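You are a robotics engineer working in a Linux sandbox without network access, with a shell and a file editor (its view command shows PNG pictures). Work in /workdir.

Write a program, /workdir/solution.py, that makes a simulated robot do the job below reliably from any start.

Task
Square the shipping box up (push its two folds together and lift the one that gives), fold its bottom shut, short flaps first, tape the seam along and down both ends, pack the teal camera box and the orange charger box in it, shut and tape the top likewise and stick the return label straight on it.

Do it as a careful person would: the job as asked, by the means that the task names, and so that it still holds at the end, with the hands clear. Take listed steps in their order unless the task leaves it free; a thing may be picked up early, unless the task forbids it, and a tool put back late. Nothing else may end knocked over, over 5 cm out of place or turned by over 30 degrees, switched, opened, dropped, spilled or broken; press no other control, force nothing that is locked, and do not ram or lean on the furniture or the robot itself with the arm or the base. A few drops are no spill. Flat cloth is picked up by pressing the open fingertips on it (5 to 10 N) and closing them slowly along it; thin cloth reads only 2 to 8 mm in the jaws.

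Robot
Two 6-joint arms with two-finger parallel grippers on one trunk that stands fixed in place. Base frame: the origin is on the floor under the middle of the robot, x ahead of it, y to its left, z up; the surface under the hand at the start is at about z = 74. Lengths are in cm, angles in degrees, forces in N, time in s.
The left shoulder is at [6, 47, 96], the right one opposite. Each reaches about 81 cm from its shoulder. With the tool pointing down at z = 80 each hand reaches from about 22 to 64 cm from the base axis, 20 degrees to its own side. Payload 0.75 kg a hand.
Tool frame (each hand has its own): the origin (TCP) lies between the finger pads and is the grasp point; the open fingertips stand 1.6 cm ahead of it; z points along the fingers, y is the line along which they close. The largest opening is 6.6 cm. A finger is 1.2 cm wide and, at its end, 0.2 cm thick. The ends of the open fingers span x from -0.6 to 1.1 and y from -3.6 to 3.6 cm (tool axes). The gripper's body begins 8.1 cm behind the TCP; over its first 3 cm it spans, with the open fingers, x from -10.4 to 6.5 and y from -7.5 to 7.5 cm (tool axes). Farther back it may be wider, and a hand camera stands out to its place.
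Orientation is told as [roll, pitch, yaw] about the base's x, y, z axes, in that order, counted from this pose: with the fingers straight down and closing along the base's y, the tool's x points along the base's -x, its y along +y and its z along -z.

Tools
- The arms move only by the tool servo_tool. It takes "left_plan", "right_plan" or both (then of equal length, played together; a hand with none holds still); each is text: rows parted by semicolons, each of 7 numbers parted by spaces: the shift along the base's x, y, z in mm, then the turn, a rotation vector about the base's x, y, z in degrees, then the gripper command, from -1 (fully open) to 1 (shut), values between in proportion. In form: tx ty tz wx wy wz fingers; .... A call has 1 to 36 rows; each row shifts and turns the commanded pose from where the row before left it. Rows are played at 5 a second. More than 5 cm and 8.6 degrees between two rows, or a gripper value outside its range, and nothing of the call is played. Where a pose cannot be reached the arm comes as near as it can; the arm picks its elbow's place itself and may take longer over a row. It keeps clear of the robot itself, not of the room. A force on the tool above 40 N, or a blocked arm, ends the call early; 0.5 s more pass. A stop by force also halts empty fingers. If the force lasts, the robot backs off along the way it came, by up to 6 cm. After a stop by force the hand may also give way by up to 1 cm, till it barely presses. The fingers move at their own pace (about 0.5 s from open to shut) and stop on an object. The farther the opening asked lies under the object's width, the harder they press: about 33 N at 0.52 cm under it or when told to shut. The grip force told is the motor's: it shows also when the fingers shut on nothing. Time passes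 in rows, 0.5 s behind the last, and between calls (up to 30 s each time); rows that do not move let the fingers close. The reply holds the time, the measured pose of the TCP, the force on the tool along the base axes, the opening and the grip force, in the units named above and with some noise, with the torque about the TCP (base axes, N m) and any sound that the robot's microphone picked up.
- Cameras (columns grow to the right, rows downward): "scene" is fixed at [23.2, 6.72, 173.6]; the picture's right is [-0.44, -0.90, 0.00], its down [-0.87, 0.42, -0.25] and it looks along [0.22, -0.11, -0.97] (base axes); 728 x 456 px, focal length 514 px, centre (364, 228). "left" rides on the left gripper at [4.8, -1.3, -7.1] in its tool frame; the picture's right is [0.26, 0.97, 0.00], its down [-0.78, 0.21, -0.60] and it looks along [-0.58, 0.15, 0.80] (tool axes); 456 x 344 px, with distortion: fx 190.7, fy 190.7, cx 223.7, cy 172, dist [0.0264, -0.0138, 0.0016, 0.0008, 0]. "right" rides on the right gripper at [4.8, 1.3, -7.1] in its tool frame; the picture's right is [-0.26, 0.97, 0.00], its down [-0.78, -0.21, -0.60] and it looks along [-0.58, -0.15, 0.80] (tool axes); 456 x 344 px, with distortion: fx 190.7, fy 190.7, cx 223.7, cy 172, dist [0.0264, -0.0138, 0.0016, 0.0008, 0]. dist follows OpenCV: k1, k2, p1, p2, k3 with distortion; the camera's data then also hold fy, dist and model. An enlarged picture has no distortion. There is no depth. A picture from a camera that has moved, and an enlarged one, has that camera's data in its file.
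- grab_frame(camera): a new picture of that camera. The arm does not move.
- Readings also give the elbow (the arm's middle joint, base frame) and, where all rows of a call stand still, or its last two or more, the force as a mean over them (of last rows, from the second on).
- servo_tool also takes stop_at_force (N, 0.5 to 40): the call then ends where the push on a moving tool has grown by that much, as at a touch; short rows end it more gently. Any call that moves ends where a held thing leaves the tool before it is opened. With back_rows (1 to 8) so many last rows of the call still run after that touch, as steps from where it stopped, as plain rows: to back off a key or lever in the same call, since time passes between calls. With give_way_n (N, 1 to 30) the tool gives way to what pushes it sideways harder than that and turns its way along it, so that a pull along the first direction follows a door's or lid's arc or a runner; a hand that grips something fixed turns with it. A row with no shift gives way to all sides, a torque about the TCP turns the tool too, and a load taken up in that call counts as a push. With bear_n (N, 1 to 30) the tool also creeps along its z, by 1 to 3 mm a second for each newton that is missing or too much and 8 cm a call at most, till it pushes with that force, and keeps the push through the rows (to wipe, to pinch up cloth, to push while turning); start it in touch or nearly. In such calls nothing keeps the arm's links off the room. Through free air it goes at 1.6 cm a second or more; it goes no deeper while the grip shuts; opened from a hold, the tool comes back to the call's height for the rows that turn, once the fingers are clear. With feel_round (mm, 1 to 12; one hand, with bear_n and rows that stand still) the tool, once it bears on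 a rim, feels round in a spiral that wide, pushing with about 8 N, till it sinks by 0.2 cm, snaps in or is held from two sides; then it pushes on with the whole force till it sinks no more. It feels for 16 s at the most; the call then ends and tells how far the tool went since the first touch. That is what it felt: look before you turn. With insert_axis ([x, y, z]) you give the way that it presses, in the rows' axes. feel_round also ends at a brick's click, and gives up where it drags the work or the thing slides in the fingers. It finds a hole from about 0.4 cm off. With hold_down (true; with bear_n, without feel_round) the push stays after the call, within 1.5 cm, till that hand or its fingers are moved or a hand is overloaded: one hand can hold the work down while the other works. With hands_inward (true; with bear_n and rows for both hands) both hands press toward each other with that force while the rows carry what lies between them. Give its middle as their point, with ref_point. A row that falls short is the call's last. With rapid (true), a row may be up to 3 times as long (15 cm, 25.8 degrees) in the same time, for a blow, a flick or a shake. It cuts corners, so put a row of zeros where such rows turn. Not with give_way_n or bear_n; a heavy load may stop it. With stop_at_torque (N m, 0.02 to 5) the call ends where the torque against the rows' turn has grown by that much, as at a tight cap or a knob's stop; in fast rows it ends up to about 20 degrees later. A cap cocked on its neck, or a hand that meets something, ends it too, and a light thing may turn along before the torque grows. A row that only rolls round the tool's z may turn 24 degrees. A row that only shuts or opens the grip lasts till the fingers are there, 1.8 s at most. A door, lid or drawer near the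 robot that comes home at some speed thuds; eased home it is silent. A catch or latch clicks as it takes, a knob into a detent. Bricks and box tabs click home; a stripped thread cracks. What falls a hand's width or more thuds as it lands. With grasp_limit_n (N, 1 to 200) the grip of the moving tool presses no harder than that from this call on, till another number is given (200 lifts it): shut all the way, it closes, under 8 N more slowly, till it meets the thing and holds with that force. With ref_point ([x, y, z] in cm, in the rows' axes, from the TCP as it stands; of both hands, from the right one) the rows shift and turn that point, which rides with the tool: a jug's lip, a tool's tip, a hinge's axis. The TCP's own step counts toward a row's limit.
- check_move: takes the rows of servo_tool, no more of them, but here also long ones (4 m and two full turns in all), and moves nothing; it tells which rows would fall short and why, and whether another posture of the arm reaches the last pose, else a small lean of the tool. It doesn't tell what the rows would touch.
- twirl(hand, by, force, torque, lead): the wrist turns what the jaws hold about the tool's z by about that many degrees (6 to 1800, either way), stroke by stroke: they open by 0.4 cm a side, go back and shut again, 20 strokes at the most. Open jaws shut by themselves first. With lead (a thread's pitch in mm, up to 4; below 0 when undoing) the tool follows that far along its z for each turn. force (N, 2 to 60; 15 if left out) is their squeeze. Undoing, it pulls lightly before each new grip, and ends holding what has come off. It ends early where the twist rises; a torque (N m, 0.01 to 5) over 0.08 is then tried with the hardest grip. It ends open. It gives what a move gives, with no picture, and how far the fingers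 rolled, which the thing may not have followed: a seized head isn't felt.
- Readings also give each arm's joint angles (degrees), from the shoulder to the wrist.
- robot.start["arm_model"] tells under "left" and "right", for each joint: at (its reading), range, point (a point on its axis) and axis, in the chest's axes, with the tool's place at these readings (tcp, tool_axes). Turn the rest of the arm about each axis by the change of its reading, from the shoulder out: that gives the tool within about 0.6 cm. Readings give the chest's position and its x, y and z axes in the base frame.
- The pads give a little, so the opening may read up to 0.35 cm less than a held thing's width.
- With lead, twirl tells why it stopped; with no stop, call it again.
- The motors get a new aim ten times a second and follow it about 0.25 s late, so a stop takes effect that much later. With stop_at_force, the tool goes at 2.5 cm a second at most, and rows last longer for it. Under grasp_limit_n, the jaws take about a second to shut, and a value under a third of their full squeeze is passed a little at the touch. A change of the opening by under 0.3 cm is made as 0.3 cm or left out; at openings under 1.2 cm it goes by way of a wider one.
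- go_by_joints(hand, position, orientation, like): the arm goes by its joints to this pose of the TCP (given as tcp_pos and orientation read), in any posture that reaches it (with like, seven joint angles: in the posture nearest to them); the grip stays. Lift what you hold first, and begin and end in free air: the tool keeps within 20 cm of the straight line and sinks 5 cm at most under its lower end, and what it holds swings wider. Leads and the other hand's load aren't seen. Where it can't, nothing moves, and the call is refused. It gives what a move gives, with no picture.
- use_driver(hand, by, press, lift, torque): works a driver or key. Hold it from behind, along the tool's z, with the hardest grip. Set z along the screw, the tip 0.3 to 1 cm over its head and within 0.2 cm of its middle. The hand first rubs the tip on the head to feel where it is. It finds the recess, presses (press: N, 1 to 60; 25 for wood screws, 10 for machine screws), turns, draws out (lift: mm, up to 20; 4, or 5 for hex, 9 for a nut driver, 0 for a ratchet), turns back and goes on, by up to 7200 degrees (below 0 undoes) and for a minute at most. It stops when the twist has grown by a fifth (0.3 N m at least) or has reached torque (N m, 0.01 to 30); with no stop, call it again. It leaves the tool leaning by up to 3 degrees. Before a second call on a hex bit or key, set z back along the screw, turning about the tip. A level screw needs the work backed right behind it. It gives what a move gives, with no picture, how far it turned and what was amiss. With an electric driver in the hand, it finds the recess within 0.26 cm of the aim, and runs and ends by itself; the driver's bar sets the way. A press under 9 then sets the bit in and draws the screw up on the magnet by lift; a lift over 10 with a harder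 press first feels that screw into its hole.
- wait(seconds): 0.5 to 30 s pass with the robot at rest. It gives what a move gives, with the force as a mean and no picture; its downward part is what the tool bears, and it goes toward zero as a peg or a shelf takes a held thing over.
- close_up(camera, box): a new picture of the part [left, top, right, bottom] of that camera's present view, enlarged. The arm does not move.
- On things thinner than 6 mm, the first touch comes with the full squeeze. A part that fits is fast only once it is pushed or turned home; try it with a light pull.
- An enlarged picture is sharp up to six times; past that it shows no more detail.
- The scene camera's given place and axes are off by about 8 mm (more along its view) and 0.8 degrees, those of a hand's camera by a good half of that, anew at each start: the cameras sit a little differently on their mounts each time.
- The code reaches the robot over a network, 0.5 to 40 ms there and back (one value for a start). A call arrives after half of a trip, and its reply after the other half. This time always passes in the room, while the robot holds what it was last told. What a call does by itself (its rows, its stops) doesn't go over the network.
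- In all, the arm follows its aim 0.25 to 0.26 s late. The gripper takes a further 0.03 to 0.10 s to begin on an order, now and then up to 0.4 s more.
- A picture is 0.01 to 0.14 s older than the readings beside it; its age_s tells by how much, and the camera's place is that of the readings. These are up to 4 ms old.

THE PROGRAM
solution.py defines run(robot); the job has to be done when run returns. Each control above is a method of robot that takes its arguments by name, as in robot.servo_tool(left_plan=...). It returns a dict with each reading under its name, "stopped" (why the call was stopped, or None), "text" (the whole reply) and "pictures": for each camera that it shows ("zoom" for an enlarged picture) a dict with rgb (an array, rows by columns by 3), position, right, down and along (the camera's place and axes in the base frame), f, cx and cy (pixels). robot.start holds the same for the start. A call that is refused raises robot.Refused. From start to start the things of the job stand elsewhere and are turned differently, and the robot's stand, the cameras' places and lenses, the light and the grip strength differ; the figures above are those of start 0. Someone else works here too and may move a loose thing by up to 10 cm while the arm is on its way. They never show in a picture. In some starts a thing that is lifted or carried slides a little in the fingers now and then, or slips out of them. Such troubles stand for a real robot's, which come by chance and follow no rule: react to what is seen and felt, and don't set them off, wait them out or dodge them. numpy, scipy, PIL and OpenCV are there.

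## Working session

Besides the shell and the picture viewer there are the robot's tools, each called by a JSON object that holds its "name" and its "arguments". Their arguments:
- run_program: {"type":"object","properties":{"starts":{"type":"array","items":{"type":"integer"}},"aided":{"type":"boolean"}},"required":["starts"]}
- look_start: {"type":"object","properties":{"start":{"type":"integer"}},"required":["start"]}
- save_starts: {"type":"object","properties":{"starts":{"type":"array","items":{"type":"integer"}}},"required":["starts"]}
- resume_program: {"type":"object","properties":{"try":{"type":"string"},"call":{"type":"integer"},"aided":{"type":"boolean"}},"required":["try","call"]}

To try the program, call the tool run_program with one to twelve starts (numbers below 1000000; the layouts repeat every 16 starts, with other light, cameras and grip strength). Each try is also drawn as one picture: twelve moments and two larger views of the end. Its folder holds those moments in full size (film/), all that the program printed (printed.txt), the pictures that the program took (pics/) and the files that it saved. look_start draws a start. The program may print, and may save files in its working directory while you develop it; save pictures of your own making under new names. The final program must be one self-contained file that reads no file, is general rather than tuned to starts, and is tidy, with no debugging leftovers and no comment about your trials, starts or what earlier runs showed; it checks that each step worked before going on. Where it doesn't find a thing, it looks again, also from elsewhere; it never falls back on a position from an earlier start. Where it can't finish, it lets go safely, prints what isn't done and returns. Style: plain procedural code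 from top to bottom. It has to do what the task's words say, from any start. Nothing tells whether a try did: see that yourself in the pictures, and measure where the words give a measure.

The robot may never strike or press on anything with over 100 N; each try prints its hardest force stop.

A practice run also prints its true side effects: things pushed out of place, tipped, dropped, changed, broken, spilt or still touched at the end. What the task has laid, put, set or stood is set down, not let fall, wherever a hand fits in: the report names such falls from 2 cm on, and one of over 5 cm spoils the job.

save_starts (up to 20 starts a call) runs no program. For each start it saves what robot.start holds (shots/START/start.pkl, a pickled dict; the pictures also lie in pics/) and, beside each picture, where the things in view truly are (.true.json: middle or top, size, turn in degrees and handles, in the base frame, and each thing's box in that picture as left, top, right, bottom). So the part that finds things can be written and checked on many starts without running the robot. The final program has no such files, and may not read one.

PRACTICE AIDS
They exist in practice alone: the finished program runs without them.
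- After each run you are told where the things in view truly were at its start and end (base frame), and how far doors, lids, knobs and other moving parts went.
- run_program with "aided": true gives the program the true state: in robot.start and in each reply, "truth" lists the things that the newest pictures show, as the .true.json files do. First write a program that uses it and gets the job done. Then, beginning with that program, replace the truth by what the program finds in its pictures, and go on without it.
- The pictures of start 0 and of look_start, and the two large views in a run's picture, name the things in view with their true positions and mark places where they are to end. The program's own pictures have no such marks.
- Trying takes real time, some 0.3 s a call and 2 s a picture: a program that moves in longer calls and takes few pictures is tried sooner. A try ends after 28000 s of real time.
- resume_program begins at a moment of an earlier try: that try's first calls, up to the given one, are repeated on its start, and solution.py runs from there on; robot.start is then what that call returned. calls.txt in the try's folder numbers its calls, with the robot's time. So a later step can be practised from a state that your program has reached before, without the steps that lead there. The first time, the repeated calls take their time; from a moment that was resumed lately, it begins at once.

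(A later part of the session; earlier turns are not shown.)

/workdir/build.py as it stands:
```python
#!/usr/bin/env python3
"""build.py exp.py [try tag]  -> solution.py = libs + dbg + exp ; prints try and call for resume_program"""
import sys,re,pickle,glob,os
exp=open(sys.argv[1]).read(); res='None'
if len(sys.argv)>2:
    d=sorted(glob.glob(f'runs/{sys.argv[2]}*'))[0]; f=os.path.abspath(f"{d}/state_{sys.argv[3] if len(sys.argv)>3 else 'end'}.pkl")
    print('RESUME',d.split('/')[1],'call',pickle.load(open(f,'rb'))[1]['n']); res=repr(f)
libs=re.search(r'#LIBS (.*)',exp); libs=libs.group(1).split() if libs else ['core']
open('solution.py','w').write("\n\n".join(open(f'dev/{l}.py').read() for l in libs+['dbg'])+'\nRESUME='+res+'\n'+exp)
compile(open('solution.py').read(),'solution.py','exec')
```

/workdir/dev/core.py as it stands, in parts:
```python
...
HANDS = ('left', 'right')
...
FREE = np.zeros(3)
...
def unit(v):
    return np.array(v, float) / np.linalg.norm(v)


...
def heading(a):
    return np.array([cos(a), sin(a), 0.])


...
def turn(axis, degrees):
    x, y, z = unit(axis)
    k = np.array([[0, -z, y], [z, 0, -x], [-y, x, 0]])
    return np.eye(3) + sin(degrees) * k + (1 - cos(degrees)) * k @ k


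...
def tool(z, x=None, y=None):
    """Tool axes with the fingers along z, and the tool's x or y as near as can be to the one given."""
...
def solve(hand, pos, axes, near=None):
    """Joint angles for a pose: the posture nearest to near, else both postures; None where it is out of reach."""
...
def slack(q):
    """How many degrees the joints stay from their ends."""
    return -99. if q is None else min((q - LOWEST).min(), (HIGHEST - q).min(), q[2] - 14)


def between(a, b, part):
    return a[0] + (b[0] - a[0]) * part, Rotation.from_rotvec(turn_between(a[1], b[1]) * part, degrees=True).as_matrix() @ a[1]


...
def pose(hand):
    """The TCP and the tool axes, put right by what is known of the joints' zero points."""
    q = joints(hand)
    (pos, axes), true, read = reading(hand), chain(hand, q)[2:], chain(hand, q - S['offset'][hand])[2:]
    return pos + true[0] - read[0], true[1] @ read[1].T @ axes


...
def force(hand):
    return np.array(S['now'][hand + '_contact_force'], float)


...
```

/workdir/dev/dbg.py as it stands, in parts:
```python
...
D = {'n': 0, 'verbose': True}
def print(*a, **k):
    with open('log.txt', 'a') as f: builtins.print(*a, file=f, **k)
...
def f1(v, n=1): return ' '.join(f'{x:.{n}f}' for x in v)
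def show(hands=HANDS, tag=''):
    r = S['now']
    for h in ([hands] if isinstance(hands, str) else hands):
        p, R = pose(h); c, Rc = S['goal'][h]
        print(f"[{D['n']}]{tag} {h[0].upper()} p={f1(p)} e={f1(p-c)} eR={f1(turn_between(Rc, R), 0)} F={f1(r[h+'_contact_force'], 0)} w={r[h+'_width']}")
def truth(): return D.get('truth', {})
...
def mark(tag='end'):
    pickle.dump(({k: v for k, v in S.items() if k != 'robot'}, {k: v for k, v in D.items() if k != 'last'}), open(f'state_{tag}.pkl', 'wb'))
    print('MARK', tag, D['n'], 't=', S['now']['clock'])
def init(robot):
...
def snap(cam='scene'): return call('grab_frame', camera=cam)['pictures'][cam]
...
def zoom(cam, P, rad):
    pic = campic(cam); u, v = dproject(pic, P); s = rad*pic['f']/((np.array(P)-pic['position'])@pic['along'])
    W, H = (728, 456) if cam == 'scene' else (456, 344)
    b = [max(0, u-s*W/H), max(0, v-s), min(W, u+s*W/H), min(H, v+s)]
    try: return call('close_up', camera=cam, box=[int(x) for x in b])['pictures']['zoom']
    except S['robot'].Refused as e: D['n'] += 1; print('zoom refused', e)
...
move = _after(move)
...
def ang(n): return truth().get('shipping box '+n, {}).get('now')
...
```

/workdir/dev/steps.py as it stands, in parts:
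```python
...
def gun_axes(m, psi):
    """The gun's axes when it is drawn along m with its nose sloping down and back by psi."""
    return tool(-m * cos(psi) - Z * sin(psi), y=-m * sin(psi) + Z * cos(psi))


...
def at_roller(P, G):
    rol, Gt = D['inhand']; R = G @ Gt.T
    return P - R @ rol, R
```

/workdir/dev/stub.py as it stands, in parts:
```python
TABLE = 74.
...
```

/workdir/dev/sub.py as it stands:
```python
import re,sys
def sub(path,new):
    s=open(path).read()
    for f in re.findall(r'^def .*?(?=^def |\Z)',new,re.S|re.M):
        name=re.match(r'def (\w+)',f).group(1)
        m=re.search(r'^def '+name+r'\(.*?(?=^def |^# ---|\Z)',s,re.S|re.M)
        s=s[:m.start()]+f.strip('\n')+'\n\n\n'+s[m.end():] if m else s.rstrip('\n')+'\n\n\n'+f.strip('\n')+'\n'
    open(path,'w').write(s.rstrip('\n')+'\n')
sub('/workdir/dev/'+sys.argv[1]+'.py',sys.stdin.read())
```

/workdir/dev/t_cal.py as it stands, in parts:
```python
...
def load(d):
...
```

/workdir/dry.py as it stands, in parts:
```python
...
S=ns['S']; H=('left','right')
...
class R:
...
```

```bash
cd /workdir && ./l 060 200; ./m 060 3 0.6 'p*_[zr]*.png'
```

```text
== 060_start3
[217] >> heard: rip
[218] gun phi=-65 pry=4 h=2.9 -0.7 -0.4 roller=54.6 -10.3 92.2 w=2.22 F=9 1 -9
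       s,v,z = -12.6 0.6 18.2 Tz=-0.43 psi=79 tilt -0.1 0.9
[218] T c=39.9 -15.1 87.1 yaw=-17 tilt=90 bF=91 bK=88 bL=101 bR=104 wL=90 wR=90
[220] gun phi=-65 pry=1 h=2.9 -0.5 -0.4 roller=54.3 -11.2 91.6 w=2.17 F=17 6 -2
       s,v,z = -12.6 -0.3 17.6 Tz=0.06 psi=78 tilt 0.2 -0.5
[220] T c=39.9 -15.1 87.1 yaw=-17 tilt=90 bF=91 bK=88 bL=101 bR=104 wL=90 wR=90
[221] >> heard: rip
[222] gun phi=-64 pry=8 h=2.7 -0.8 -0.4 roller=53.9 -12.3 92.0 w=2.32 F=20 5 -2
       s,v,z = -12.5 -1.4 18.0 Tz=-0.80 psi=68 tilt -0.1 -0.8
[222] T c=39.9 -15.1 87.1 yaw=-17 tilt=90 bF=91 bK=88 bL=101 bR=104 wL=90 wR=90
MARK top 224 t= 382.5
[225] L p=36.7 -0.2 94.0 e=-1.1 -0.9 0.6 eR=-1 0 -1 F=5 -10 6 w=0.0
[225] R p=48.9 -10.6 112.8 e=0.9 -0.6 -1.6 eR=-2 -1 -0 F=15 7 -3 w=2.32
[226] gun phi=-65 pry=8 h=2.7 -0.8 -0.4 roller=52.3 -11.2 92.0 w=2.32 F=15 7 -3
       s,v,z = -10.6 -0.9 18.0 Tz=-0.34 psi=70 tilt -0.1 -0.8
[226] T c=38.2 -10.9 87.2 yaw=-26 tilt=91 bF=91 bK=89 bL=98 bR=100 wK=90 wL=90 wR=90
MARK aside 226 t= 386.0
[228] gun phi=-66 pry=8 h=2.6 -0.8 -0.5 roller=46.3 -9.2 93.5 w=2.35 F=10 5 4
       s,v,z = -4.3 -0.7 19.5 Tz=-0.30 psi=69 tilt 0.4 -0.7
[228] T c=38.0 -10.9 87.1 yaw=-27 tilt=91 bF=91 bK=89 bL=98 bR=100 wK=90 wL=90 wR=90
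[229] >> heard: snap
[230] gun phi=-66 pry=8 h=2.6 -0.8 -0.5 roller=41.4 -7.5 93.5 w=2.34 F=9 6 2
       s,v,z = 0.8 -0.5 19.5 Tz=-0.12 psi=69 tilt 0.8 -0.2
[230] T c=38.0 -10.8 87.1 yaw=-27 tilt=91 bF=91 bK=89 bL=98 bR=100 wK=90 wL=90 wR=90
[232] gun phi=-66 pry=8 h=2.5 -0.6 -0.6 roller=35.3 -5.8 93.6 w=2.32 F=7 6 2
       s,v,z = 7.2 -0.6 19.6 Tz=-0.08 psi=70 tilt 0.3 -0.1
[232] T c=38.0 -10.8 87.1 yaw=-27 tilt=91 bF=91 bK=89 bL=98 bR=100 wK=90 wL=90 wR=90
MARK near 234 t= 394.8ls: cannot access '/workdir/runs/060_start3/p*_[zr]*.png.png': No such file or directory
Traceback (most recent call last):
  File "/workdir/mont.py", line 11, in <module>
    M=Image.new('RGB',(max(sum(i.width for i in r) for r in rows),h*len(rows)))
                       ~~~^^^^^^^^^^^^^^^^^^^^^^^^^^^^^^^^^^^^^^^
ValueError: max() iterable argument is empty
```

View /workdir/pics/m.png

```text
The path /workdir/pics/m.png does not exist. Please provide a valid path.
```

```bash
cd /workdir && ./m 060 3 0.6 'p*_[zr]*'; python3 - <<'E'
import json
for l in open('/workdir/runs/060_start3/data.jsonl'):
    d=json.loads(l)
    r=d['r']; print(d['n'], r.get('heard'), r['right_wrist_torque'], r['right_contact_force'])
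E
```

```text
217 rip [-0.01, -0.59, -0.21] [8.8, 1.0, -9.1]
219 None [0.11, 0.13, 0.19] [16.9, 6.2, -2.5]
221 rip [-0.4, -0.73, 0.12] [20.5, 5.4, -2.3]
225 None [-0.28, -0.4, -0.22] [15.4, 6.6, -2.9]
227 None [-0.09, -0.2, 0.24] [10.1, 4.8, 4.0]
229 snap [-0.02, -0.04, 0.19] [9.0, 5.9, 2.5]
231 None [0.04, -0.07, 0.09] [6.7, 6.4, 2.2]
```

View /workdir/pics/m.png

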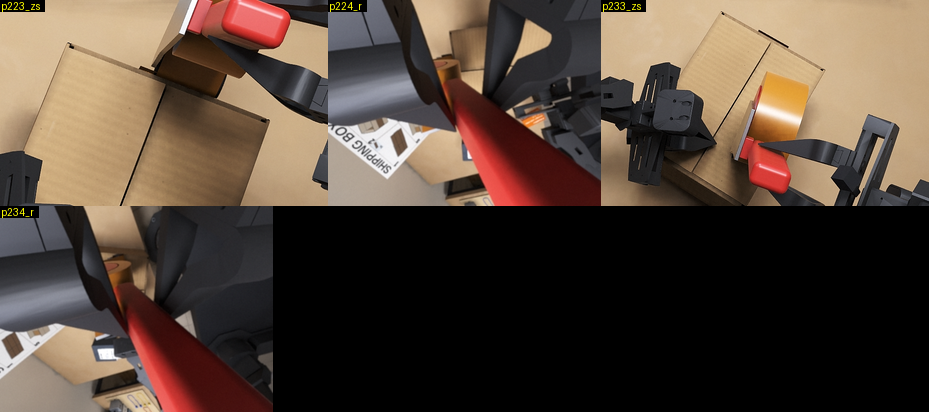

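```bash
cd /workdir && ./m 060 2 1.0 'p*_z*'; ls runs/060*/film
```

```text
00_356s.png
01_375s.png
02_375s.png
03_378s.png
04_380s.png
05_383s.png
06_383s.png
07_386s.png
08_389s.png
09_392s.png
10_395s.png
11_395s.png
```

View /workdir/pics/m.png

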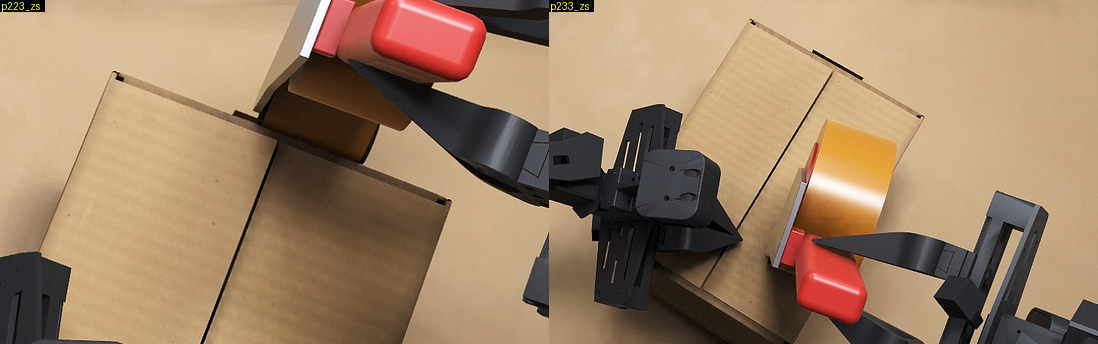

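```bash
cd /workdir && cat >> dev/dbg.py <<'E'
def peek(c,m,tag=''):
    T=S['now']['right_wrist_torque']; F=force('right')
    snap(); t=truth().get('red tape gun'); p,R=pose('right')
    if not t: print('gun unseen'); return
    cc=np.array(t['centre']); d=R.T@(cc-np.array(t['handles'][0])); a=unit([d[0],0,d[2]]); G=tool(a,y=Y); pry=math.degrees(math.asin(d[1]/np.linalg.norm(d)))-10.25
    G=R@turn(G[:,0],-pry)@G; P=cc+G@[0,-5,14]-c; v=np.cross(m,Z); b=truth().get('shipping box',{})
    print(f"[{D['n']}] {tag} s,v,z=", f1([P@m,P@v,P[2]]), 'Tz=%.2f'%(T@R[:,2]), 'psi=%.0f pry=%.0f'%(math.degrees(math.atan2(-G[2,2],-G[:,2]@m)),pry), 'F=',f1([F@m,F@v,F[2]],0), 'box', f1(b.get('centre',[])), b.get('yaw'), ang('front bottom flap'), ang('back bottom flap'))
E
cat > dev/e32.py <<'E'
#LIBS core stub steps
def exp(robot):
    init(robot)
    c, m = np.array([42.35, -7.25, 74]), heading(163); v=np.cross(m,Z)
    P = lambda s, z: c + s*m + z*Z
    G=gun_axes(m,80)
    move(right=[(*at_roller(P(-12.65,18),G),None,7*m)], step=.4); peek(c,m)
    move(right=[(*at_roller(P(-12.3,19.7),G),None,5*m)], step=.3); peek(c,m)
    move(right=[(*at_roller(P(-10.5,19.7),G),None,3*m)], step=.3); peek(c,m)
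    move(right=[(*at_roller(P(-10,19.6),G),None,2*m-8*Z)], step=.3); peek(c,m)
    move(right=[at_roller(P(-7,19.6),G)], step=.5); peek(c,m); zoom('scene',P(-9,18),8); mark('top')
    p=S['goal']['left'][0]
    move(left=[(None,None,None,FREE),(p+1.5*Z,),(p+1.5*Z+6.5*v,),(p+6.5*v,),(None,None,None,-10*Z)],step=.7); show('left'); peek(c,m); mark('aside')
    for s in (-2,4,10):
        move(right=[at_roller(P(s,19.6),G)], step=.5); peek(c,m)
    zoom('scene',P(0,18),14); mark('near')
E
python3 build.py dev/e32.py 059 pressed && python3 dry.py 3 | grep -v -e tips -e unseen -e '^    '
```

```text
RESUME 059_start3 call 216
MARK top 227 t= 8.500000000000004
MARK aside 229 t= 13.399999999999988
MARK near 236 t= 21.699999999999964

dry t= 22
```

{"name": "resume_program", "arguments": {"try": "059_start3", "call": 216, "aided": true}}

```text
start 3: the program ran to its end; ended at 398 s after 20 calls; force stops 0; side effects: parcel back bottom is still touched; tape gun is still touched; picture: runs/061_start3/film.png
truly, at the start (base frame, cm): shipping box middle [41.5, 0.0, 74.2], turned -70.0 degrees; teal camera box middle [47.2, 26.9, 76.1], turned -158.0 degrees; shipping box inside top [37.3, -1.5, 82.3], turned -70.0 degrees; orange charger box middle [33.0, 24.6, 75.7], turned 14.0 degrees; return label middle [61.4, 30.5, 81.5], turned -112.0 degrees; shipping box left bottom flap middle [32.3, -0.1, 74.8], turned to 0.0 degrees (shut 90.0, open 0.0); shipping box front bottom flap middle [32.9, -3.1, 74.2], turned to 0.0 degrees (shut 90.0, open 0.0); shipping box left wall middle [40.5, 2.8, 74.8], turned to 2.0 degrees (shut 90.0, open 0.0); shipping box back bottom flap middle [38.3, -18.2, 75.1], turned to 0.0 degrees (shut 90.0, open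 0.0); shipping box back wall middle [46.9, -15.1, 75.1], turned to 178.0 degrees (shut 90.0, open 0.0); shipping box left top flap middle [48.7, 5.8, 74.8], turned to 0.0 degrees (shut 90.0, open 0.0); shipping box front top flap middle [50.1, 3.0, 74.2], turned to 0.0 degrees (shut 90.0, open 0.0); shipping box back top flap middle [55.5, -12.0, 75.1], turned to 0.0 degrees (shut 90.0, open 0.0); label feeder middle [63.8, 29.5, 77.7], turned -112.0 degrees
truly, at the end (base frame, cm): shipping box middle [40.1, -14.6, 87.1], turned -17.0 degrees; teal camera box middle [47.1, 27.0, 76.1], turned -159.0 degrees; shipping box inside top [42.5, -6.8, 91.6], turned -17.0 degrees; orange charger box middle [33.0, 24.6, 75.7], turned 14.0 degrees; return label middle [61.4, 30.5, 81.5], turned -112.0 degrees; shipping box left bottom flap middle [35.6, -4.6, 91.1], turned to 99.8 degrees (shut 90.0, open 0.0); shipping box back bottom flap middle [43.6, -2.9, 92.1], turned to 90.8 degrees (shut 90.0, open 0.0); red tape gun middle [35.0, -5.5, 108.3], turned -11.0 degrees; shipping box back wall middle [44.9, 1.0, 87.1], turned to 89.7 degrees (shut 90.0, open 0.0); shipping box left wall middle [31.8, -3.5, 87.1], turned to 90.3 degrees (shut 90.0, open 0.0); shipping box front bottom flap middle [41.3, -10.7, 92.1], turned to 90.9 degrees (shut 90.0, open 0.0); shipping box right bottom flap middle [49.3, -9.0, 91.0], turned to 101.6 degrees (shut 90.0, open 0.0); shipping box left top flap middle [31.8, -3.5, 78.4], turned to -0.0 degrees (shut 90.0, open 0.0); shipping box back top flap middle [44.8, 0.8, 78.0], turned to 2.8 degrees (shut 90.0, open 0.0); shipping box right wall middle [53.2, -10.1, 87.1], turned to 90.3 degrees (shut 90.0, open 0.0); label feeder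 middle [63.8, 29.5, 77.7], turned -112.0 degrees
truly, parts that move: shipping box left bottom flap turns from 90 (shut) to 0 (open) degrees: 0 at the start, 0 to 101.6 on the way, 99.8 at the end; shipping box front bottom flap turns from 90 (shut) to 0 (open) degrees: 0 at the start, 0 to 91.1 on the way, 90.9 at the end; shipping box left wall turns from 90 (shut) to 0 (open) degrees: 2 at the start, 2 to 90.4 on the way, 90.3 at the end; shipping box back bottom flap turns from 90 (shut) to 0 (open) degrees: 0 at the start, 0 to 90.9 on the way, 90.8 at the end; shipping box back wall turns from 90 (shut) to 0 (open) degrees: 178 at the start, 89.7 to 178 on the way, 89.7 at the end; shipping box left top flap turns from 90 (shut) to 0 (open) degrees: 0 at the start, 0 to 0 on the way, -0 at the end; shipping box front top flap turns from 90 (shut) to 0 (open) degrees: 0 at the start, 0 to 0 on the way, 0 at the end; shipping box back top flap turns from 90 (shut) to 0 (open) degrees: 0 at the start, 0 to 2.8 on the way, 2.8 at the end
```

```bash
cd /workdir && ./l 061 200; ./m 061 2 1.0 'p*_z*'
```

```text
== 061_start3
[217] >> heard: rip
[218]  s,v,z= -12.7 0.6 17.6 Tz=-0.48 psi=78 pry=4 F= -9 4 -10 box 39.9 -15.1 87.1 -17.0 91.1 88.2
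[220]  s,v,z= -9.9 1.2 19.9 Tz=0.21 psi=83 pry=2 F= -1 2 -10 box 39.9 -15.1 87.1 -17.0 91.1 88.2
[222]  s,v,z= -9.2 0.8 19.9 Tz=0.02 psi=81 pry=1 F= -13 11 -1 box 40.0 -15.1 87.1 -17.0 91.1 88.2
[223] >> heard: snap, rip
[224]  s,v,z= -9.3 0.7 19.5 Tz=0.03 psi=80 pry=2 F= -9 9 7 box 40.0 -15.1 87.1 -17.0 91.1 90.9
[225] >> heard: rip
[226]  s,v,z= -6.9 0.4 19.5 Tz=-0.03 psi=79 pry=1 F= -10 8 4 box 40.0 -15.1 87.1 -17.0 91.1 90.9
MARK top 227 t= 384.1
[228] L p=38.2 1.0 94.2 e=0.3 -0.1 0.8 eR=-1 -0 1 F=-4 2 19 w=0.0
[229]  s,v,z= -6.5 0.4 19.6 Tz=0.02 psi=80 pry=1 F= -8 6 4 box 40.0 -14.9 87.1 -17.0 90.9 90.8
MARK aside 229 t= 389.2
[230] >> heard: rip
[231]  s,v,z= -2.1 0.3 19.6 Tz=-0.07 psi=79 pry=1 F= -9 8 6 box 40.1 -14.7 87.1 -17.0 90.9 90.8
[232] >> heard: rip, rip
[233]  s,v,z= 3.8 0.1 19.6 Tz=-0.03 psi=79 pry=1 F= -8 7 5 box 40.1 -14.7 87.1 -17.0 90.9 90.8
[234] >> heard: rip, rip
[235]  s,v,z= 9.8 -0.1 19.6 Tz=0.03 psi=79 pry=1 F= -3 5 2 box 40.1 -14.6 87.1 -17.0 90.9 90.8
MARK near 236 t= 397.9
```

View /workdir/pics/m.png

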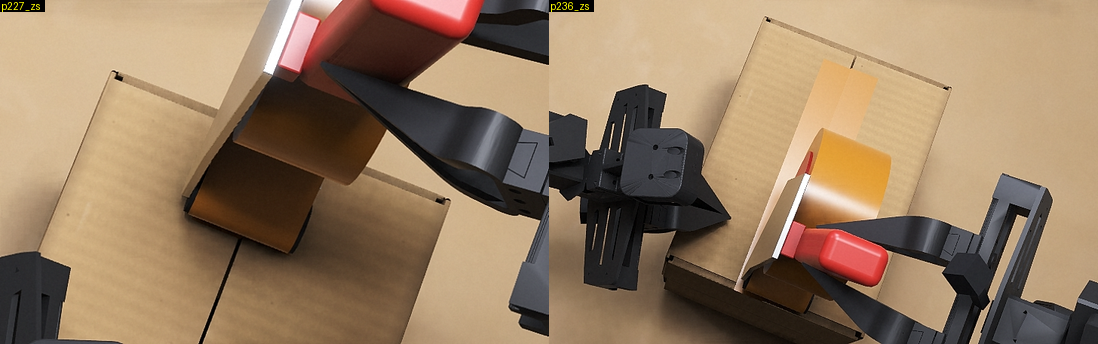

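```bash
cd /workdir && cat > dev/e32.py <<'E'
#LIBS core stub steps
def exp(robot):
    init(robot)
    c, m = np.array([42.35, -7.25, 74]), heading(163); v=np.cross(m,Z)
    P = lambda s, z: c + s*m + z*Z
    G=gun_axes(m,80)
    move(right=[(*at_roller(P(-12.65,18),G),None,7*m)], step=.4); peek(c,m)
    for s,z,Fm,Fz in ((-12.6,18.6,7,1),(-12.5,18.95,6.5,3),(-12.3,19.2,6,4.5),(-12,19.45,5.5,6),(-11.3,19.6,4,7),(-10.3,19.6,2,8),(-7,19.6,2,8)):
        move(right=[(*at_roller(P(s,z),G),None,Fm*m-Fz*Z)], step=.2); peek(c,m)
    move(right=[at_roller(P(-2,19.6),G)], step=.5); peek(c,m); zoom('scene',P(-9,18),8); mark('top')
E
python3 build.py dev/e32.py 059 pressed && python3 dry.py 3 | grep -v -e tips -e unseen -e '^    '
```

```text
RESUME 059_start3 call 216
MARK top 235 t= 15.49999999999998

dry t= 15
```

{"name": "resume_program", "arguments": {"try": "059_start3", "call": 216, "aided": true}}

```text
start 3: the program ran to its end; ended at 392 s after 19 calls; force stops 0; side effects: parcel back bottom is still touched; parcel front bottom is still touched; tape gun is still touched; picture: runs/062_start3/film.png
truly, at the start (base frame, cm): shipping box middle [41.5, 0.0, 74.2], turned -70.0 degrees; teal camera box middle [47.2, 26.9, 76.1], turned -158.0 degrees; shipping box inside top [37.3, -1.5, 82.3], turned -70.0 degrees; orange charger box middle [33.0, 24.6, 75.7], turned 14.0 degrees; return label middle [61.4, 30.5, 81.5], turned -112.0 degrees; shipping box left bottom flap middle [32.3, -0.1, 74.8], turned to 0.0 degrees (shut 90.0, open 0.0); shipping box front bottom flap middle [32.9, -3.1, 74.2], turned to 0.0 degrees (shut 90.0, open 0.0); shipping box left wall middle [40.5, 2.8, 74.8], turned to 2.0 degrees (shut 90.0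, open 0.0); shipping box back bottom flap middle [38.3, -18.2, 75.1], turned to 0.0 degrees (shut 90.0, open 0.0); shipping box back wall middle [46.9, -15.1, 75.1], turned to 178.0 degrees (shut 90.0, open 0.0); shipping box left top flap middle [48.7, 5.8, 74.8], turned to 0.0 degrees (shut 90.0, open 0.0); shipping box front top flap middle [50.1, 3.0, 74.2], turned to 0.0 degrees (shut 90.0, open 0.0); shipping box back top flap middle [55.5, -12.0, 75.1], turned to 0.0 degrees (shut 90.0, open 0.0); label feeder middle [63.8, 29.5, 77.7], turned -112.0 degrees
truly, at the end (base frame, cm): shipping box middle [39.9, -15.1, 87.1], turned -17.0 degrees; teal camera box middle [47.1, 27.0, 76.1], turned -159.0 degrees; shipping box inside top [42.4, -7.3, 91.6], turned -17.0 degrees; orange charger box middle [33.0, 24.6, 75.7], turned 14.0 degrees; return label middle [61.4, 30.5, 81.5], turned -112.0 degrees; shipping box left bottom flap middle [35.4, -5.1, 91.0], turned to 101.4 degrees (shut 90.0, open 0.0); shipping box back bottom flap middle [43.5, -3.4, 92.3], turned to 88.2 degrees (shut 90.0, open 0.0); shipping box left wall middle [31.6, -4.0, 87.1], turned to 90.4 degrees (shut 90.0, open 0.0); shipping box front bottom flap middle [41.1, -11.3, 92.1], turned to 91.1 degrees (shut 90.0, open 0.0); red tape gun middle [47.3, -9.4, 108.5], turned -31.0 degrees; shipping box back wall middle [44.7, 0.5, 87.1], turned to 89.6 degrees (shut 90.0, open 0.0); shipping box right bottom flap middle [49.2, -9.5, 90.8], turned to 104.4 degrees (shut 90.0, open 0.0); shipping box left top flap middle [31.6, -3.9, 78.4], turned to -0.0 degrees (shut 90.0, open 0.0); shipping box right wall middle [53.0, -10.6, 87.1], turned to 90.4 degrees (shut 90.0, open 0.0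); shipping box leaflet middle [77.7, -13.2, 87.3], turned -90.0 degrees
truly, parts that move: shipping box left bottom flap turns from 90 (shut) to 0 (open) degrees: 0 at the start, 0 to 101.4 on the way, 101.4 at the end; shipping box front bottom flap turns from 90 (shut) to 0 (open) degrees: 0 at the start, 0 to 91.1 on the way, 91.1 at the end; shipping box left wall turns from 90 (shut) to 0 (open) degrees: 2 at the start, 2 to 90.4 on the way, 90.4 at the end; shipping box back bottom flap turns from 90 (shut) to 0 (open) degrees: 0 at the start, 0 to 88.2 on the way, 88.2 at the end; shipping box back wall turns from 90 (shut) to 0 (open) degrees: 178 at the start, 89.6 to 178 on the way, 89.6 at the end; shipping box left top flap turns from 90 (shut) to 0 (open) degrees: 0 at the start, 0 to 0 on the way, -0 at the end; shipping box front top flap turns from 90 (shut) to 0 (open) degrees: 0 at the start, 0 to 0 on the way, 0 at the end; shipping box back top flap turns from 90 (shut) to 0 (open) degrees: 0 at the start, 0 to 0 on the way, 0 at the end
```

```bash
cd /workdir && ./l 062 200; ./m 062 2 1.0 'p*_z*'
```

```text
== 062_start3
[218]  s,v,z= -12.7 0.5 17.7 Tz=-0.42 psi=78 pry=4 F= -8 4 -10 box 39.9 -15.1 87.1 -17.0 91.1 88.2
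[220]  s,v,z= -12.4 0.5 18.2 Tz=-0.40 psi=79 pry=4 F= -6 3 -10 box 39.9 -15.1 87.1 -17.0 91.1 88.2
[222]  s,v,z= -12.5 0.4 18.5 Tz=-0.47 psi=78 pry=4 F= -6 3 -8 box 39.9 -15.1 87.1 -17.0 91.1 88.2
[223] >> heard: rip
[224]  s,v,z= -12.4 0.4 18.6 Tz=-0.39 psi=78 pry=4 F= -9 5 -6 box 39.9 -15.1 87.1 -17.0 91.1 88.2
[226]  s,v,z= -12.6 0.2 18.4 Tz=-0.45 psi=78 pry=4 F= -17 10 0 box 39.9 -15.1 87.1 -17.0 91.1 88.2
[228]  s,v,z= -12.6 -0.5 17.6 Tz=-0.33 psi=77 pry=4 F= -17 10 -2 box 39.9 -15.1 87.1 -17.0 91.1 88.2
[230]  s,v,z= -12.6 -0.7 17.6 Tz=-0.48 psi=76 pry=4 F= -17 12 -1 box 39.9 -15.1 87.1 -17.0 91.1 88.2
[232]  s,v,z= -12.7 -0.9 17.9 Tz=-0.82 psi=69 pry=9 F= -19 10 -2 box 39.9 -15.1 87.1 -17.0 91.1 88.2
[234]  s,v,z= -5.3 -1.7 19.7 Tz=-0.23 psi=70 pry=9 F= -9 7 4 box 39.9 -15.1 87.1 -17.0 91.1 88.2
MARK top 235 t= 391.5
```

View /workdir/pics/m.png

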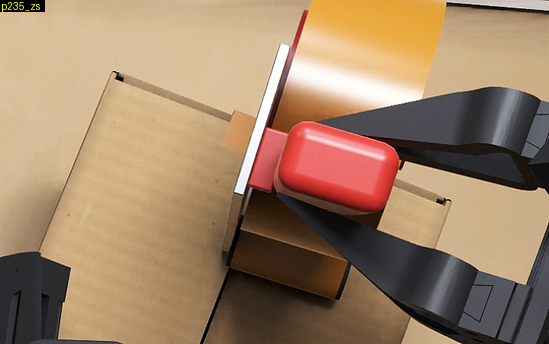

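```bash
cd /workdir && cat > dev/e33.py <<'E'
#LIBS core stub steps
def exp(robot):
    init(robot)
    c, m = np.array([42.35, -7.25, 74]), heading(163); v=np.cross(m,Z)
    P = lambda s, z: c + s*m + z*Z
    G=gun_axes(m,80); s=-7
    for hop in (1,1.5,2,3,4):
        move(right=[(None,None,None,FREE),at_roller(P(s,20.6),G),at_roller(P(s+hop,20.6),G)], step=.4); peek(c,m,'up')
        s+=hop
        move(right=[at_roller(P(s,19.6),G),(None,None,None,-9*Z),at_roller(P(s+1,19.6),G)], step=.4); peek(c,m,hop)
        s+=1
    zoom('scene',P(0,18),12)
E
python3 build.py dev/e33.py 061 aside && python3 dry.py 3 | grep -v -e tips -e unseen -e '^    '
```

```text
RESUME 061_start3 call 229

dry t= 26
```

{"name": "resume_program", "arguments": {"try": "061_start3", "call": 229, "aided": true}}

```text
start 3: the program ran to its end; ended at 416 s after 21 calls; force stops 0; side effects: parcel back bottom is still touched; tape gun is still touched; picture: runs/063_start3/film.png
truly, at the start (base frame, cm): shipping box middle [41.5, 0.0, 74.2], turned -70.0 degrees; teal camera box middle [47.2, 26.9, 76.1], turned -158.0 degrees; shipping box inside top [37.3, -1.5, 82.3], turned -70.0 degrees; orange charger box middle [33.0, 24.6, 75.7], turned 14.0 degrees; return label middle [61.4, 30.5, 81.5], turned -112.0 degrees; shipping box left bottom flap middle [32.3, -0.1, 74.8], turned to 0.0 degrees (shut 90.0, open 0.0); shipping box front bottom flap middle [32.9, -3.1, 74.2], turned to 0.0 degrees (shut 90.0, open 0.0); shipping box left wall middle [40.5, 2.8, 74.8], turned to 2.0 degrees (shut 90.0, open 0.0); shipping box back bottom flap middle [38.3, -18.2, 75.1], turned to 0.0 degrees (shut 90.0, open 0.0); shipping box back wall middle [46.9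, -15.1, 75.1], turned to 178.0 degrees (shut 90.0, open 0.0); shipping box left top flap middle [48.7, 5.8, 74.8], turned to 0.0 degrees (shut 90.0, open 0.0); shipping box front top flap middle [50.1, 3.0, 74.2], turned to 0.0 degrees (shut 90.0, open 0.0); shipping box back top flap middle [55.5, -12.0, 75.1], turned to 0.0 degrees (shut 90.0, open 0.0); label feeder middle [63.8, 29.5, 77.7], turned -112.0 degrees
truly, at the end (base frame, cm): shipping box middle [40.3, -14.1, 87.1], turned -17.0 degrees; teal camera box middle [47.1, 27.0, 76.1], turned -159.0 degrees; shipping box inside top [42.7, -6.3, 91.6], turned -17.0 degrees; orange charger box middle [33.0, 24.6, 75.7], turned 14.0 degrees; return label middle [61.4, 30.5, 81.5], turned -112.0 degrees; shipping box left bottom flap middle [35.8, -4.1, 91.1], turned to 99.8 degrees (shut 90.0, open 0.0); shipping box back bottom flap middle [43.8, -2.3, 92.1], turned to 90.8 degrees (shut 90.0, open 0.0); red tape gun middle [36.2, -5.8, 108.4], turned -13.0 degrees; shipping box left wall middle [32.0, -2.9, 87.1], turned to 90.3 degrees (shut 90.0, open 0.0); shipping box back wall middle [45.0, 1.6, 87.1], turned to 89.7 degrees (shut 90.0, open 0.0); shipping box front bottom flap middle [41.5, -10.2, 92.1], turned to 90.7 degrees (shut 90.0, open 0.0); shipping box right bottom flap middle [49.5, -8.4, 91.2], turned to 97.8 degrees (shut 90.0, open 0.0); shipping box left top flap middle [32.0, -2.9, 78.4], turned to -0.0 degrees (shut 90.0, open 0.0); shipping box right wall middle [53.3, -9.6, 87.1], turned to 90.3 degrees (shut 90.0, open 0.0); label feeder middle [63.8, 29.5, 77.7], turned -112.0 degrees; shipping box leaflet middle [77.7, -13.2, 87.3], turned -90.0 degrees
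truly, parts that move: shipping box left bottom flap turns from 90 (shut) to 0 (open) degrees: 0 at the start, 0 to 101.6 on the way, 99.8 at the end; shipping box front bottom flap turns from 90 (shut) to 0 (open) degrees: 0 at the start, 0 to 91.1 on the way, 90.7 at the end; shipping box left wall turns from 90 (shut) to 0 (open) degrees: 2 at the start, 2 to 90.4 on the way, 90.3 at the end; shipping box back bottom flap turns from 90 (shut) to 0 (open) degrees: 0 at the start, 0 to 90.9 on the way, 90.8 at the end; shipping box back wall turns from 90 (shut) to 0 (open) degrees: 178 at the start, 89.7 to 178 on the way, 89.7 at the end; shipping box left top flap turns from 90 (shut) to 0 (open) degrees: 0 at the start, 0 to 0 on the way, -0 at the end; shipping box front top flap turns from 90 (shut) to 0 (open) degrees: 0 at the start, 0 to 0 on the way, 0 at the end; shipping box back top flap turns from 90 (shut) to 0 (open) degrees: 0 at the start, 0 to 0 on the way, 0 at the end
```

```bash
cd /workdir && ./l 063 200; ./m 063 2 1.0 'p*_z*'
```

```text
== 063_start3
[231] up s,v,z= -6.5 0.2 20.6 Tz=0.01 psi=79 pry=1 F= -13 11 -0 box 40.1 -14.5 87.1 -17.0 83.4 90.8
[233] 1 s,v,z= -6.3 -0.2 19.6 Tz=-0.20 psi=77 pry=1 F= -8 7 7 box 40.2 -14.2 87.1 -17.0 90.7 90.8
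[235] up s,v,z= -4.0 0.2 20.7 Tz=0.18 psi=78 pry=1 F= -11 11 -1 box 40.2 -14.2 87.1 -17.0 82.8 90.8
[236] >> heard: rip
[237] 1.5 s,v,z= -3.8 -0.2 19.6 Tz=-0.11 psi=77 pry=1 F= -9 7 6 box 40.3 -14.0 87.1 -17.0 90.7 90.8
[238] >> heard: rip
[239] up s,v,z= -1.1 0.0 20.5 Tz=0.21 psi=79 pry=1 F= -9 10 -3 box 40.3 -14.0 87.1 -17.0 90.7 90.8
[240] >> heard: rip
[241] 2 s,v,z= -0.7 -0.2 19.6 Tz=-0.06 psi=77 pry=1 F= -8 7 6 box 40.3 -14.0 87.1 -17.0 90.7 90.8
[243] up s,v,z= 2.9 0.0 20.6 Tz=0.24 psi=78 pry=1 F= -8 12 -2 box 40.3 -14.0 87.1 -17.0 90.7 90.8
[244] >> heard: rip
[245] 3 s,v,z= 3.4 -0.2 19.7 Tz=-0.08 psi=78 pry=0 F= -7 7 5 box 40.3 -14.1 87.1 -17.0 90.7 90.8
[247] up s,v,z= 7.8 -0.0 20.7 Tz=0.21 psi=78 pry=1 F= -7 12 -2 box 40.3 -14.1 87.1 -17.0 90.7 90.8
[248] >> heard: rip
[249] 4 s,v,z= 8.1 -0.1 19.6 Tz=-0.05 psi=77 pry=1 F= -7 6 6 box 40.3 -14.1 87.1 -17.0 90.7 90.8
```

View /workdir/pics/m.png

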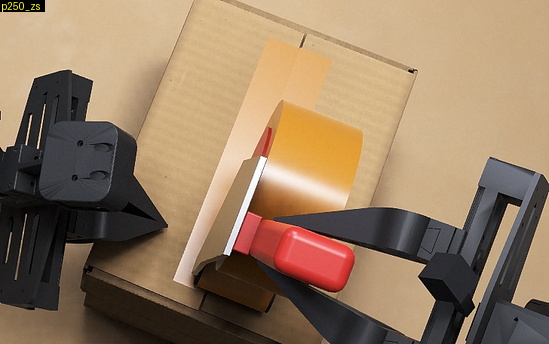

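```bash
cd /workdir
python3 dev/sub.py steps <<'E'
def heard(reply, sound):
    return sound in str(reply.get('heard'))


def tape_seam(c, m, rim):
    """Draw the gun up the far wall, along the seam and down the near wall, and cut the tape there."""
    v = np.cross(m, Z)

    def at(s, z, psi, push=FREE):
        axes = gun_axes(m, psi) @ GRASP
        return c + s * m + (rim + z) * Z - axes @ NOSE, axes, None, push

    def roller():
        pos, axes = pose('right')
        return (pos + axes @ NOSE - c) @ m, (pos + axes @ NOSE - c)[2] - rim
    move(right=[at(-16, -5.3, 80), at(-13.2, -5.3, 80)], step=1.); peek(c, m)
    for push in range(5, 15):
        if heard(move(right=[at(-12.65, -5.3, 80, push * m)], step=.4), 'rip'):
            break
    peek(c, m, push)
    move(right=[at(-12.65, -5.3, 80, (push + 1.5) * m), at(-12.65, -.2, 80, (push + 1.5) * m)], step=.4); peek(c, m)
    move(right=[at(-12.65, 0, 80, 3 * m)], step=.4); peek(c, m)
    edge = roller()[0] + 1.3; print('edge', edge)
    move(right=[at(edge - 1.3, 1.9, 80, m), at(edge + .9, 1.9, 80)], step=.4); peek(c, m)
    move(right=[at(edge + .9, 1.3, 80, -10 * Z), at(edge + 5, 1.3, 78, -10 * Z)], step=.4); peek(c, m)
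    held = S['goal']['left'][0]
    move(left=[(None, None, None, FREE), (held + 1.5 * Z,), (held + 1.5 * Z + 6.5 * v,), (held + 6.5 * v,), (None, None, None, -10 * Z)], step=.7); mark('aside')
    for s, psi in ((0, 66), (8, 45)):
        move(right=[at(s, 1.3, psi, -10 * Z)], step=.5); peek(c, m)
    level = roller()[1]; mark('top')
    for s in np.arange(8.5, 17, .5):
        move(right=[at(s, 1.3, 40, -10 * Z)], step=.5); print(s, f1(roller()))
        if roller()[1] < level - .9:
            break
    peek(c, m, 'dropped'); mark('dropped')
    wall = roller()[0]
    move(right=[at(wall, -.7, 40), at(wall - .3, -.7, 40, -8 * m)], step=.4); peek(c, m)
    for z in (-3, -5.3):
        move(right=[at(wall - .3, z, 40, -8 * m)], step=.4); peek(c, m)
    mark('down')
    for psi in range(45, 76, 5):
        reply = move(right=[at(wall - .3, -5.3, psi, -8 * m)], step=.4, twist=2); peek(c, m)
        if heard(reply, 'snap'):
            break
    move(right=[at(wall + 2, -5.3, 60), at(wall + 3, 6, 70)], step=1.); peek(c, m)
E
python3 - <<'E'
s=open('/workdir/dev/steps.py').read()
s="GRASP = turn(Y, 65)                         # the tool's axes in those of the tape gun\nNOSE = GRASP.T @ [0, -3.3, 20.5]            # the gun's roller in the tool's axes\n\n\n"+s
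open('/workdir/dev/steps.py','w').write(s)
E
python3 - <<'E'
import pickle
s,d=pickle.load(open('/workdir/runs/059_start3/state_wall.pkl','rb')); print(d['inhand'][0], s['load'])
import numpy as np
from scipy.spatial.transform import Rotation as R
print(R.from_euler('y',65,degrees=True).as_matrix().T@[0,-3.3,20.5])
E
cat > dev/e34.py <<'E'
#LIBS core stub steps
def exp(robot):
    init(robot)
    c, m = np.array([42.35, -7.25, 74]), heading(163)
    tape_seam(c, m, 18.3); zoom('scene', c+18*Z, 14); snap('left'); mark('taped')
E
python3 build.py dev/e34.py 059 wall && python3 dry.py 3 | grep -v -e tips -e unseen -e '^    '
```

```text
[-18.20302415  -3.80537      9.1800928 ] {'left': (0.0, array([0., 0., 0.]), array([0., 0., 0.])), 'right': (5.5, array([-5.89100062,  1.7       ,  2.7470187 ]), array([-18.20302415,  -3.80537   ,   9.1800928 ]))}
[-18.57930963  -3.3          8.66367437]
RESUME 059_start3 call 199
edge -10.640343544145205
MARK aside 221 t= 24.99999999999995
  !![224] right LIMIT (14, array([ 61.,  -9., 113., -24.,   6., 175.]))
MARK top 225 t= 36.19999999999998
  !![226] right LIMIT (0, array([ 78.,  -7., 118., -88.,  23., 236.]))
8.5 9.9 -0.1
  !![227] right LIMIT (0, array([ 83.,  -6., 118., -92.,  29., 239.]))
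9.0 10.4 0.2
  !![228] right LIMIT (0, array([ 84.,  -5., 118., -91.,  30., 239.]))
9.5 11.0 0.5
  !![229] right LIMIT (0, array([ 84.,  -5., 118., -91.,  31., 239.]))
10.0 11.5 0.5
  !![230] right LIMIT (0, array([ 85.,  -5., 117., -90.,  31., 238.]))
10.5 12.0 0.5
  !![231] right LIMIT (0, array([ 86.,  -5., 117., -90.,  32., 238.]))
11.0 12.5 0.5
  !![232] right LIMIT (0, array([ 87.,  -5., 117., -89.,  33., 238.]))
11.5 13.0 0.5
  !![233] right LIMIT (0, array([ 88.,  -4., 116., -89.,  34., 238.]))
12.0 13.5 0.5
  !![234] right LIMIT (0, array([ 89.,  -4., 116., -88.,  35., 238.]))
12.5 14.0 0.5
  !![235] right LIMIT (0, array([ 90.,  -4., 116., -88.,  35., 237.]))
13.0 14.5 0.5
  !![236] right LIMIT (0, array([ 91.,  -4., 116., -87.,  36., 237.]))
13.5 15.0 0.5
  !![237] right LIMIT (0, array([ 91.,  -3., 115., -87.,  37., 237.]))
14.0 15.5 0.5
  !![238] right LIMIT (0, array([ 92.,  -3., 115., -86.,  38., 237.]))
14.5 16.0 0.5
  !![239] right LIMIT (0, array([ 93.,  -3., 114., -86.,  39., 237.]))
15.0 16.5 0.5
  !![240] right LIMIT (0, array([ 94.,  -2., 114., -86.,  39., 237.]))
15.5 17.0 0.5
  !![241] right LIMIT (0, array([ 95.,  -2., 114., -85.,  40., 237.]))
16.0 17.5 0.5
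  !![242] right LIMIT (0, array([ 95.,  -2., 113., -85.,  41., 236.]))
16.5 18.0 0.5
MARK dropped 243 t= 48.90000000000004
  !![244] right LIMIT (0, array([ 96.,  -1., 114., -86.,  41., 237.]))
  !![246] right LIMIT (0, array([ 95.,   0., 115., -91.,  44., 232.]))
  !![248] right LIMIT (0, array([ 95.,   2., 118., -96.,  45., 238.]))
MARK down 249 t= 54.6000000000001
  !![250] right LIMIT (0, array([ 94.,   3., 119., -99.,  44., 243.]))
  !![252] right LIMIT (0, array([ 91.,  -0., 120., -97.,  39., 243.]))
  !![254] right LIMIT (0, array([ 88.,  -3., 120., -95.,  34., 243.]))
  !![256] right LIMIT (0, array([ 84.,  -5., 119., -92.,  28., 242.]))
  !![258] right LIMIT (0, array([ 80.,  -7., 118., -89.,  22., 241.]))
  !![260] right LIMIT (0, array([ 76.,  -9., 118., -83.,  16., 238.]))
  !![262] right LIMIT (0, array([ 71.,  -9., 117., -72.,  10., 230.]))
  !![264] right LIMIT (0, array([ 70.,  -9., 118., -65.,   8., 226.]))
MARK taped 267 t= 69.80000000000025

dry t= 70
```

```bash
cd /workdir && cat dev/t_gun.py
```

```text
exec(open('/workdir/dev/core.py').read()); exec(open('/workdir/dev/steps.py').read())
np.set_printoptions(precision=0,suppress=True,linewidth=200); TABLE=74
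S['shoulder']={'right':np.array([6,-47,96.]),'left':np.array([6,47,96.])}; S['joints']={h:np.array([50,20,80,0,80,50.]) for h in HANDS}
def gun_axes(m, psi): return tool(-m*cos(psi) - Z*sin(psi), y=-m*sin(psi) + Z*cos(psi))
def path(g,a,phi,flip,c,m,top=18.1,at=-6.5,end=55):
    b=np.cross(Z,a); lying=tool(a,y=b); inhand=turn(Y,phi)@(np.diag([-1,-1,1]) if flip else np.eye(3)); hold=np.array([0,-1.7,at]); W=[]
    rim = np.array([[x, -5 + 1.3*sin(k), 14 + 1.3*cos(k)] for x in (2.9, -2.5) for k in range(0, 360, 30)])
    for part in np.linspace(0,1,6):
        _, axes = between((g, lying), (g, gun_axes(-X, 75)), part)
        pos = g + lying @ [0, -5, 14] - 12*part*X + axes @ (hold - [0, -5, 14]); pos[2] = TABLE - ((rim - hold) @ axes[2]).min()
        W.append((pos,axes@inhand))
    W.append((W[-1][0]+10*Z,W[-1][1]))
    for s,z,psi in ((-16,top-5,85),(-11,top-5,85),(-11,top+1.3,80),(11,top+1.3,75),(12,top-5,end)):
        G=gun_axes(m,psi); W.append((c+s*m+z*Z+G@(hold-[0,-5,14]),G@inhand))
    return W
def qs(W,q):
    out=[q]
    for a,b in zip(W,W[1:]):
        for k in range(1,7):
            q=solve('right',*between(a,b,k/6),q)
            if q is None: return out
        out.append(q)
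    return out
if __name__=='__main__':
  for c,m,n in (([38.5,-5.9,74],Y,9),([41,-10,74],-X,12)):
    for g,yaw in (([49.7,-45.2,76.9],17),([45,-58,76.9],-9),([52,-50,76.9],29)):
      for phi in (50,60,75,90):
        s=''
        for flip in (0,1):
          W=path(np.array(g),heading(yaw),phi,flip,np.array(c),m)[:n+1]
          for q in solve('right',*W[0]): s+=f' {trace("right",W,q):5.0f}'
        print(m,yaw,phi,s)
  for q in qs(W:=path(np.array([49.7,-45.2,76.9]),heading(17),60,0,np.array([41,-10,74]),-X),solve('right',*W[0])[0]): print(q)
```

```bash
cd /workdir && cat > dev/t_gun2.py <<'E'
exec(open('/workdir/dev/core.py').read()); exec(open('/workdir/dev/steps.py').read())
np.set_printoptions(precision=0,suppress=True,linewidth=200); TABLE=74
S['shoulder']={'right':np.array([6,-47,96.]),'left':np.array([6,47,96.])}; S['joints']={h:np.array([50,20,80,0,80,50.]) for h in HANDS}
def W(c,m,rim,phi,end,at=-6.5):
    out=[]
    for s,z,psi in ((-16,-5.3,80),(-9.5,-5.3,80),(-12,1.9,80),(-6,0,78),(0,0,66),(8,0,end+5),(14,0,end),(10,-1,end),(10,-5.3,end),(10,-5.3,70),(15,-5.3,60),(16,6,70)):
        G=gun_axes(m,psi); out.append((c+s*m+(rim+z)*Z+G@([0,3.3,at-14]),G@turn(Y,phi)))
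    return out
def qs(W,q):
    out=[q]
    for a,b in zip(W,W[1:]):
        for k in range(1,11):
            q=solve('right',*between(a,b,k/10),q)
            if q is None: return None
            out.append(q)
    return np.array(out)
if __name__=='__main__':
  for phi in (45,55,65,75,85):
    for h in (150,160,170,180):
      s=''
      for cx,cy in ((42,-7),(46,-7),(42,-13),(42,0)):
        for rim in (18.3,10.5):
          w=W(np.array([cx,cy,74]),heading(h),rim,phi,40); b=solve('right',*w[0]); r=[]
          if b is None: s+='  ---    '; continue
          for q in b:
            Q=qs(w,q); r.append((-99,0) if Q is None else (min(slack(x) for x in Q),np.abs(Q[:,4]).min()))
          k=int(r[1][0]>r[0][0]); s+=' %d:%4.0f/%2.0f'%(k,*r[k])
        s+=' |'
      print(phi,h,s)
  print(qs(w:=W(np.array([42,-7,74]),heading(163),18.3,65,40),solve('right',*w[0])[0])[::10])
E
python3 dev/t_gun2.py; python3 - <<'E'
import pickle,numpy as np
s,d=pickle.load(open('/workdir/runs/059_start3/state_wall.pkl','rb')); print(s['joints'])
E
```

```text
45 150  0: -44/42 0: -58/29 | 0: -42/41 0: -56/29 | 0: -50/39 0: -65/27 | 0: -35/45 0: -47/31 |
45 160  0: -48/35 0: -65/22 | 0: -46/33 0: -64/20 | 0: -52/32 0: -71/18 | 0: -40/40 0: -55/28 |
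45 170  0: -49/27 0: -72/14 |  ---     0: -73/12 | 0: -51/25 0: -77/11 |  ---     0: -63/19 |
45 180   ---     0: -82/ 5 |  ---      ---     | 0: -45/17 0:-193/ 3 |  ---      ---     |
55 150  0: -55/28 0: -74/14 | 0: -54/25 0: -73/14 | 0: -61/25 0: -81/11 | 0: -46/30 0: -63/18 |
55 160  0: -61/19 0: -83/ 8 | 0: -61/17 0: -84/ 4 | 0: -65/17 0: -90/ 4 | 0: -53/24 0: -72/13 |
55 170  0: -66/11 0:-306/ 1 | 0: -69/ 8 0: -78/ 2 | 0: -68/10 0: -67/ 2 | 0: -60/15 0: -86/ 3 |
55 180  0: -78/ 2 0: -68/ 2 |  ---      ---     | 0:-131/ 1 0: -71/ 6 |  ---     0: -79/ 2 |
65 150  0: -74/12 0:-120/ 2 | 0: -73/12 0:-125/ 2 | 0: -79/10 0:-118/ 5 | 0: -64/16 0: -96/ 3 |
65 160  0: -83/ 3 0:-131/ 7 | 0: -90/ 1 0:-149/ 8 | 0:-258/ 1 0:-138/11 | 0: -73/ 9 0:  37/ 2 |
65 170  0: -77/ 1 0:-201/ 1 | 0: -74/ 1 0: -48/ 5 | 0: -74/ 1 0: -58/ 3 | 0:-256/ 1 0:-176/ 5 |
65 180  0: -64/ 6 0: -33/16 |  ---     0: -14/22 | 0: -74/ 3 0: -31/22 |  ---     0: -37/10 |
75 150  0:-119/ 4 0: -84/19 | 0:-126/ 5 0: -80/17 | 0:-119/ 7 0: -78/20 | 0:  45/ 0 0: -95/14 |
75 160  0:-142/ 9 0: -55/10 | 0:-177/ 4 0: -45/ 7 | 0:-162/ 7 0: -51/ 8 | 0:-138/ 5 0: -75/12 |
75 170  0: -48/ 6 0: -33/11 | 0: -30/13 0: -20/17 | 0: -48/10 0: -30/16 | 0: -52/ 2 0: -36/ 7 |
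75 180  0:  -3/20 0:  -4/29 |  ---     0:  11/35 | 0:  13/17 0:   3/36 | 0: -12/18 0:  -9/22 |
85 150  0: -76/19 0: -49/27 | 0: -67/13 0: -42/24 | 0: -70/16 0: -46/27 | 0: -87/16 0: -56/26 |
85 160  0: -41/ 8 0: -32/23 | 0: -29/ 8 0: -23/23 | 0: -38/ 7 0: -29/23 | 0: -52/ 8 0: -36/21 |
85 170  0: -14/17 0: -11/28 | 0:   2/24 0:  -0/32 | 0:  -9/23 0:  -7/31 | 0: -18/12 0: -14/24 |
85 180  0:  23/35 0:  14/41 | 0:   5/40 0:   9/46 | 0:  24/36 0:  19/49 | 0:  14/29 0:   9/35 |
[[  23.   26.   73.   64.   46.   91.]
 [  28.   16.   88.   68.   39.   88.]
 [  26.   18.   71.   55.   49.  105.]
 [  33.    9.   88.   58.   38.   99.]
 [  48.   -3.  105.   49.   17.  101.]
 [  79.   -5.  118.  -97.   24.  238.]
 [  93.   -1.  116.  -96.   38.  238.]
 [  86.   -2.  119. -104.   33.  243.]
 [  86.    2.  123. -116.   36.  258.]
 [  62.   -5.  117. -135.   -2.  293.]
 [  80.   -4.  119. -276.  -19.  432.]
 [  73.  -10.  100. -200.  -25.  360.]]
{'left': array([ 48.9282295 ,  31.4364155 ,  85.52190328,  66.76553997,
        39.10483081, -90.91499664]), 'right': array([22.9306234 , 21.11330948, 80.68406043, 68.34119039, 44.77700667,
       85.90752911])}
```

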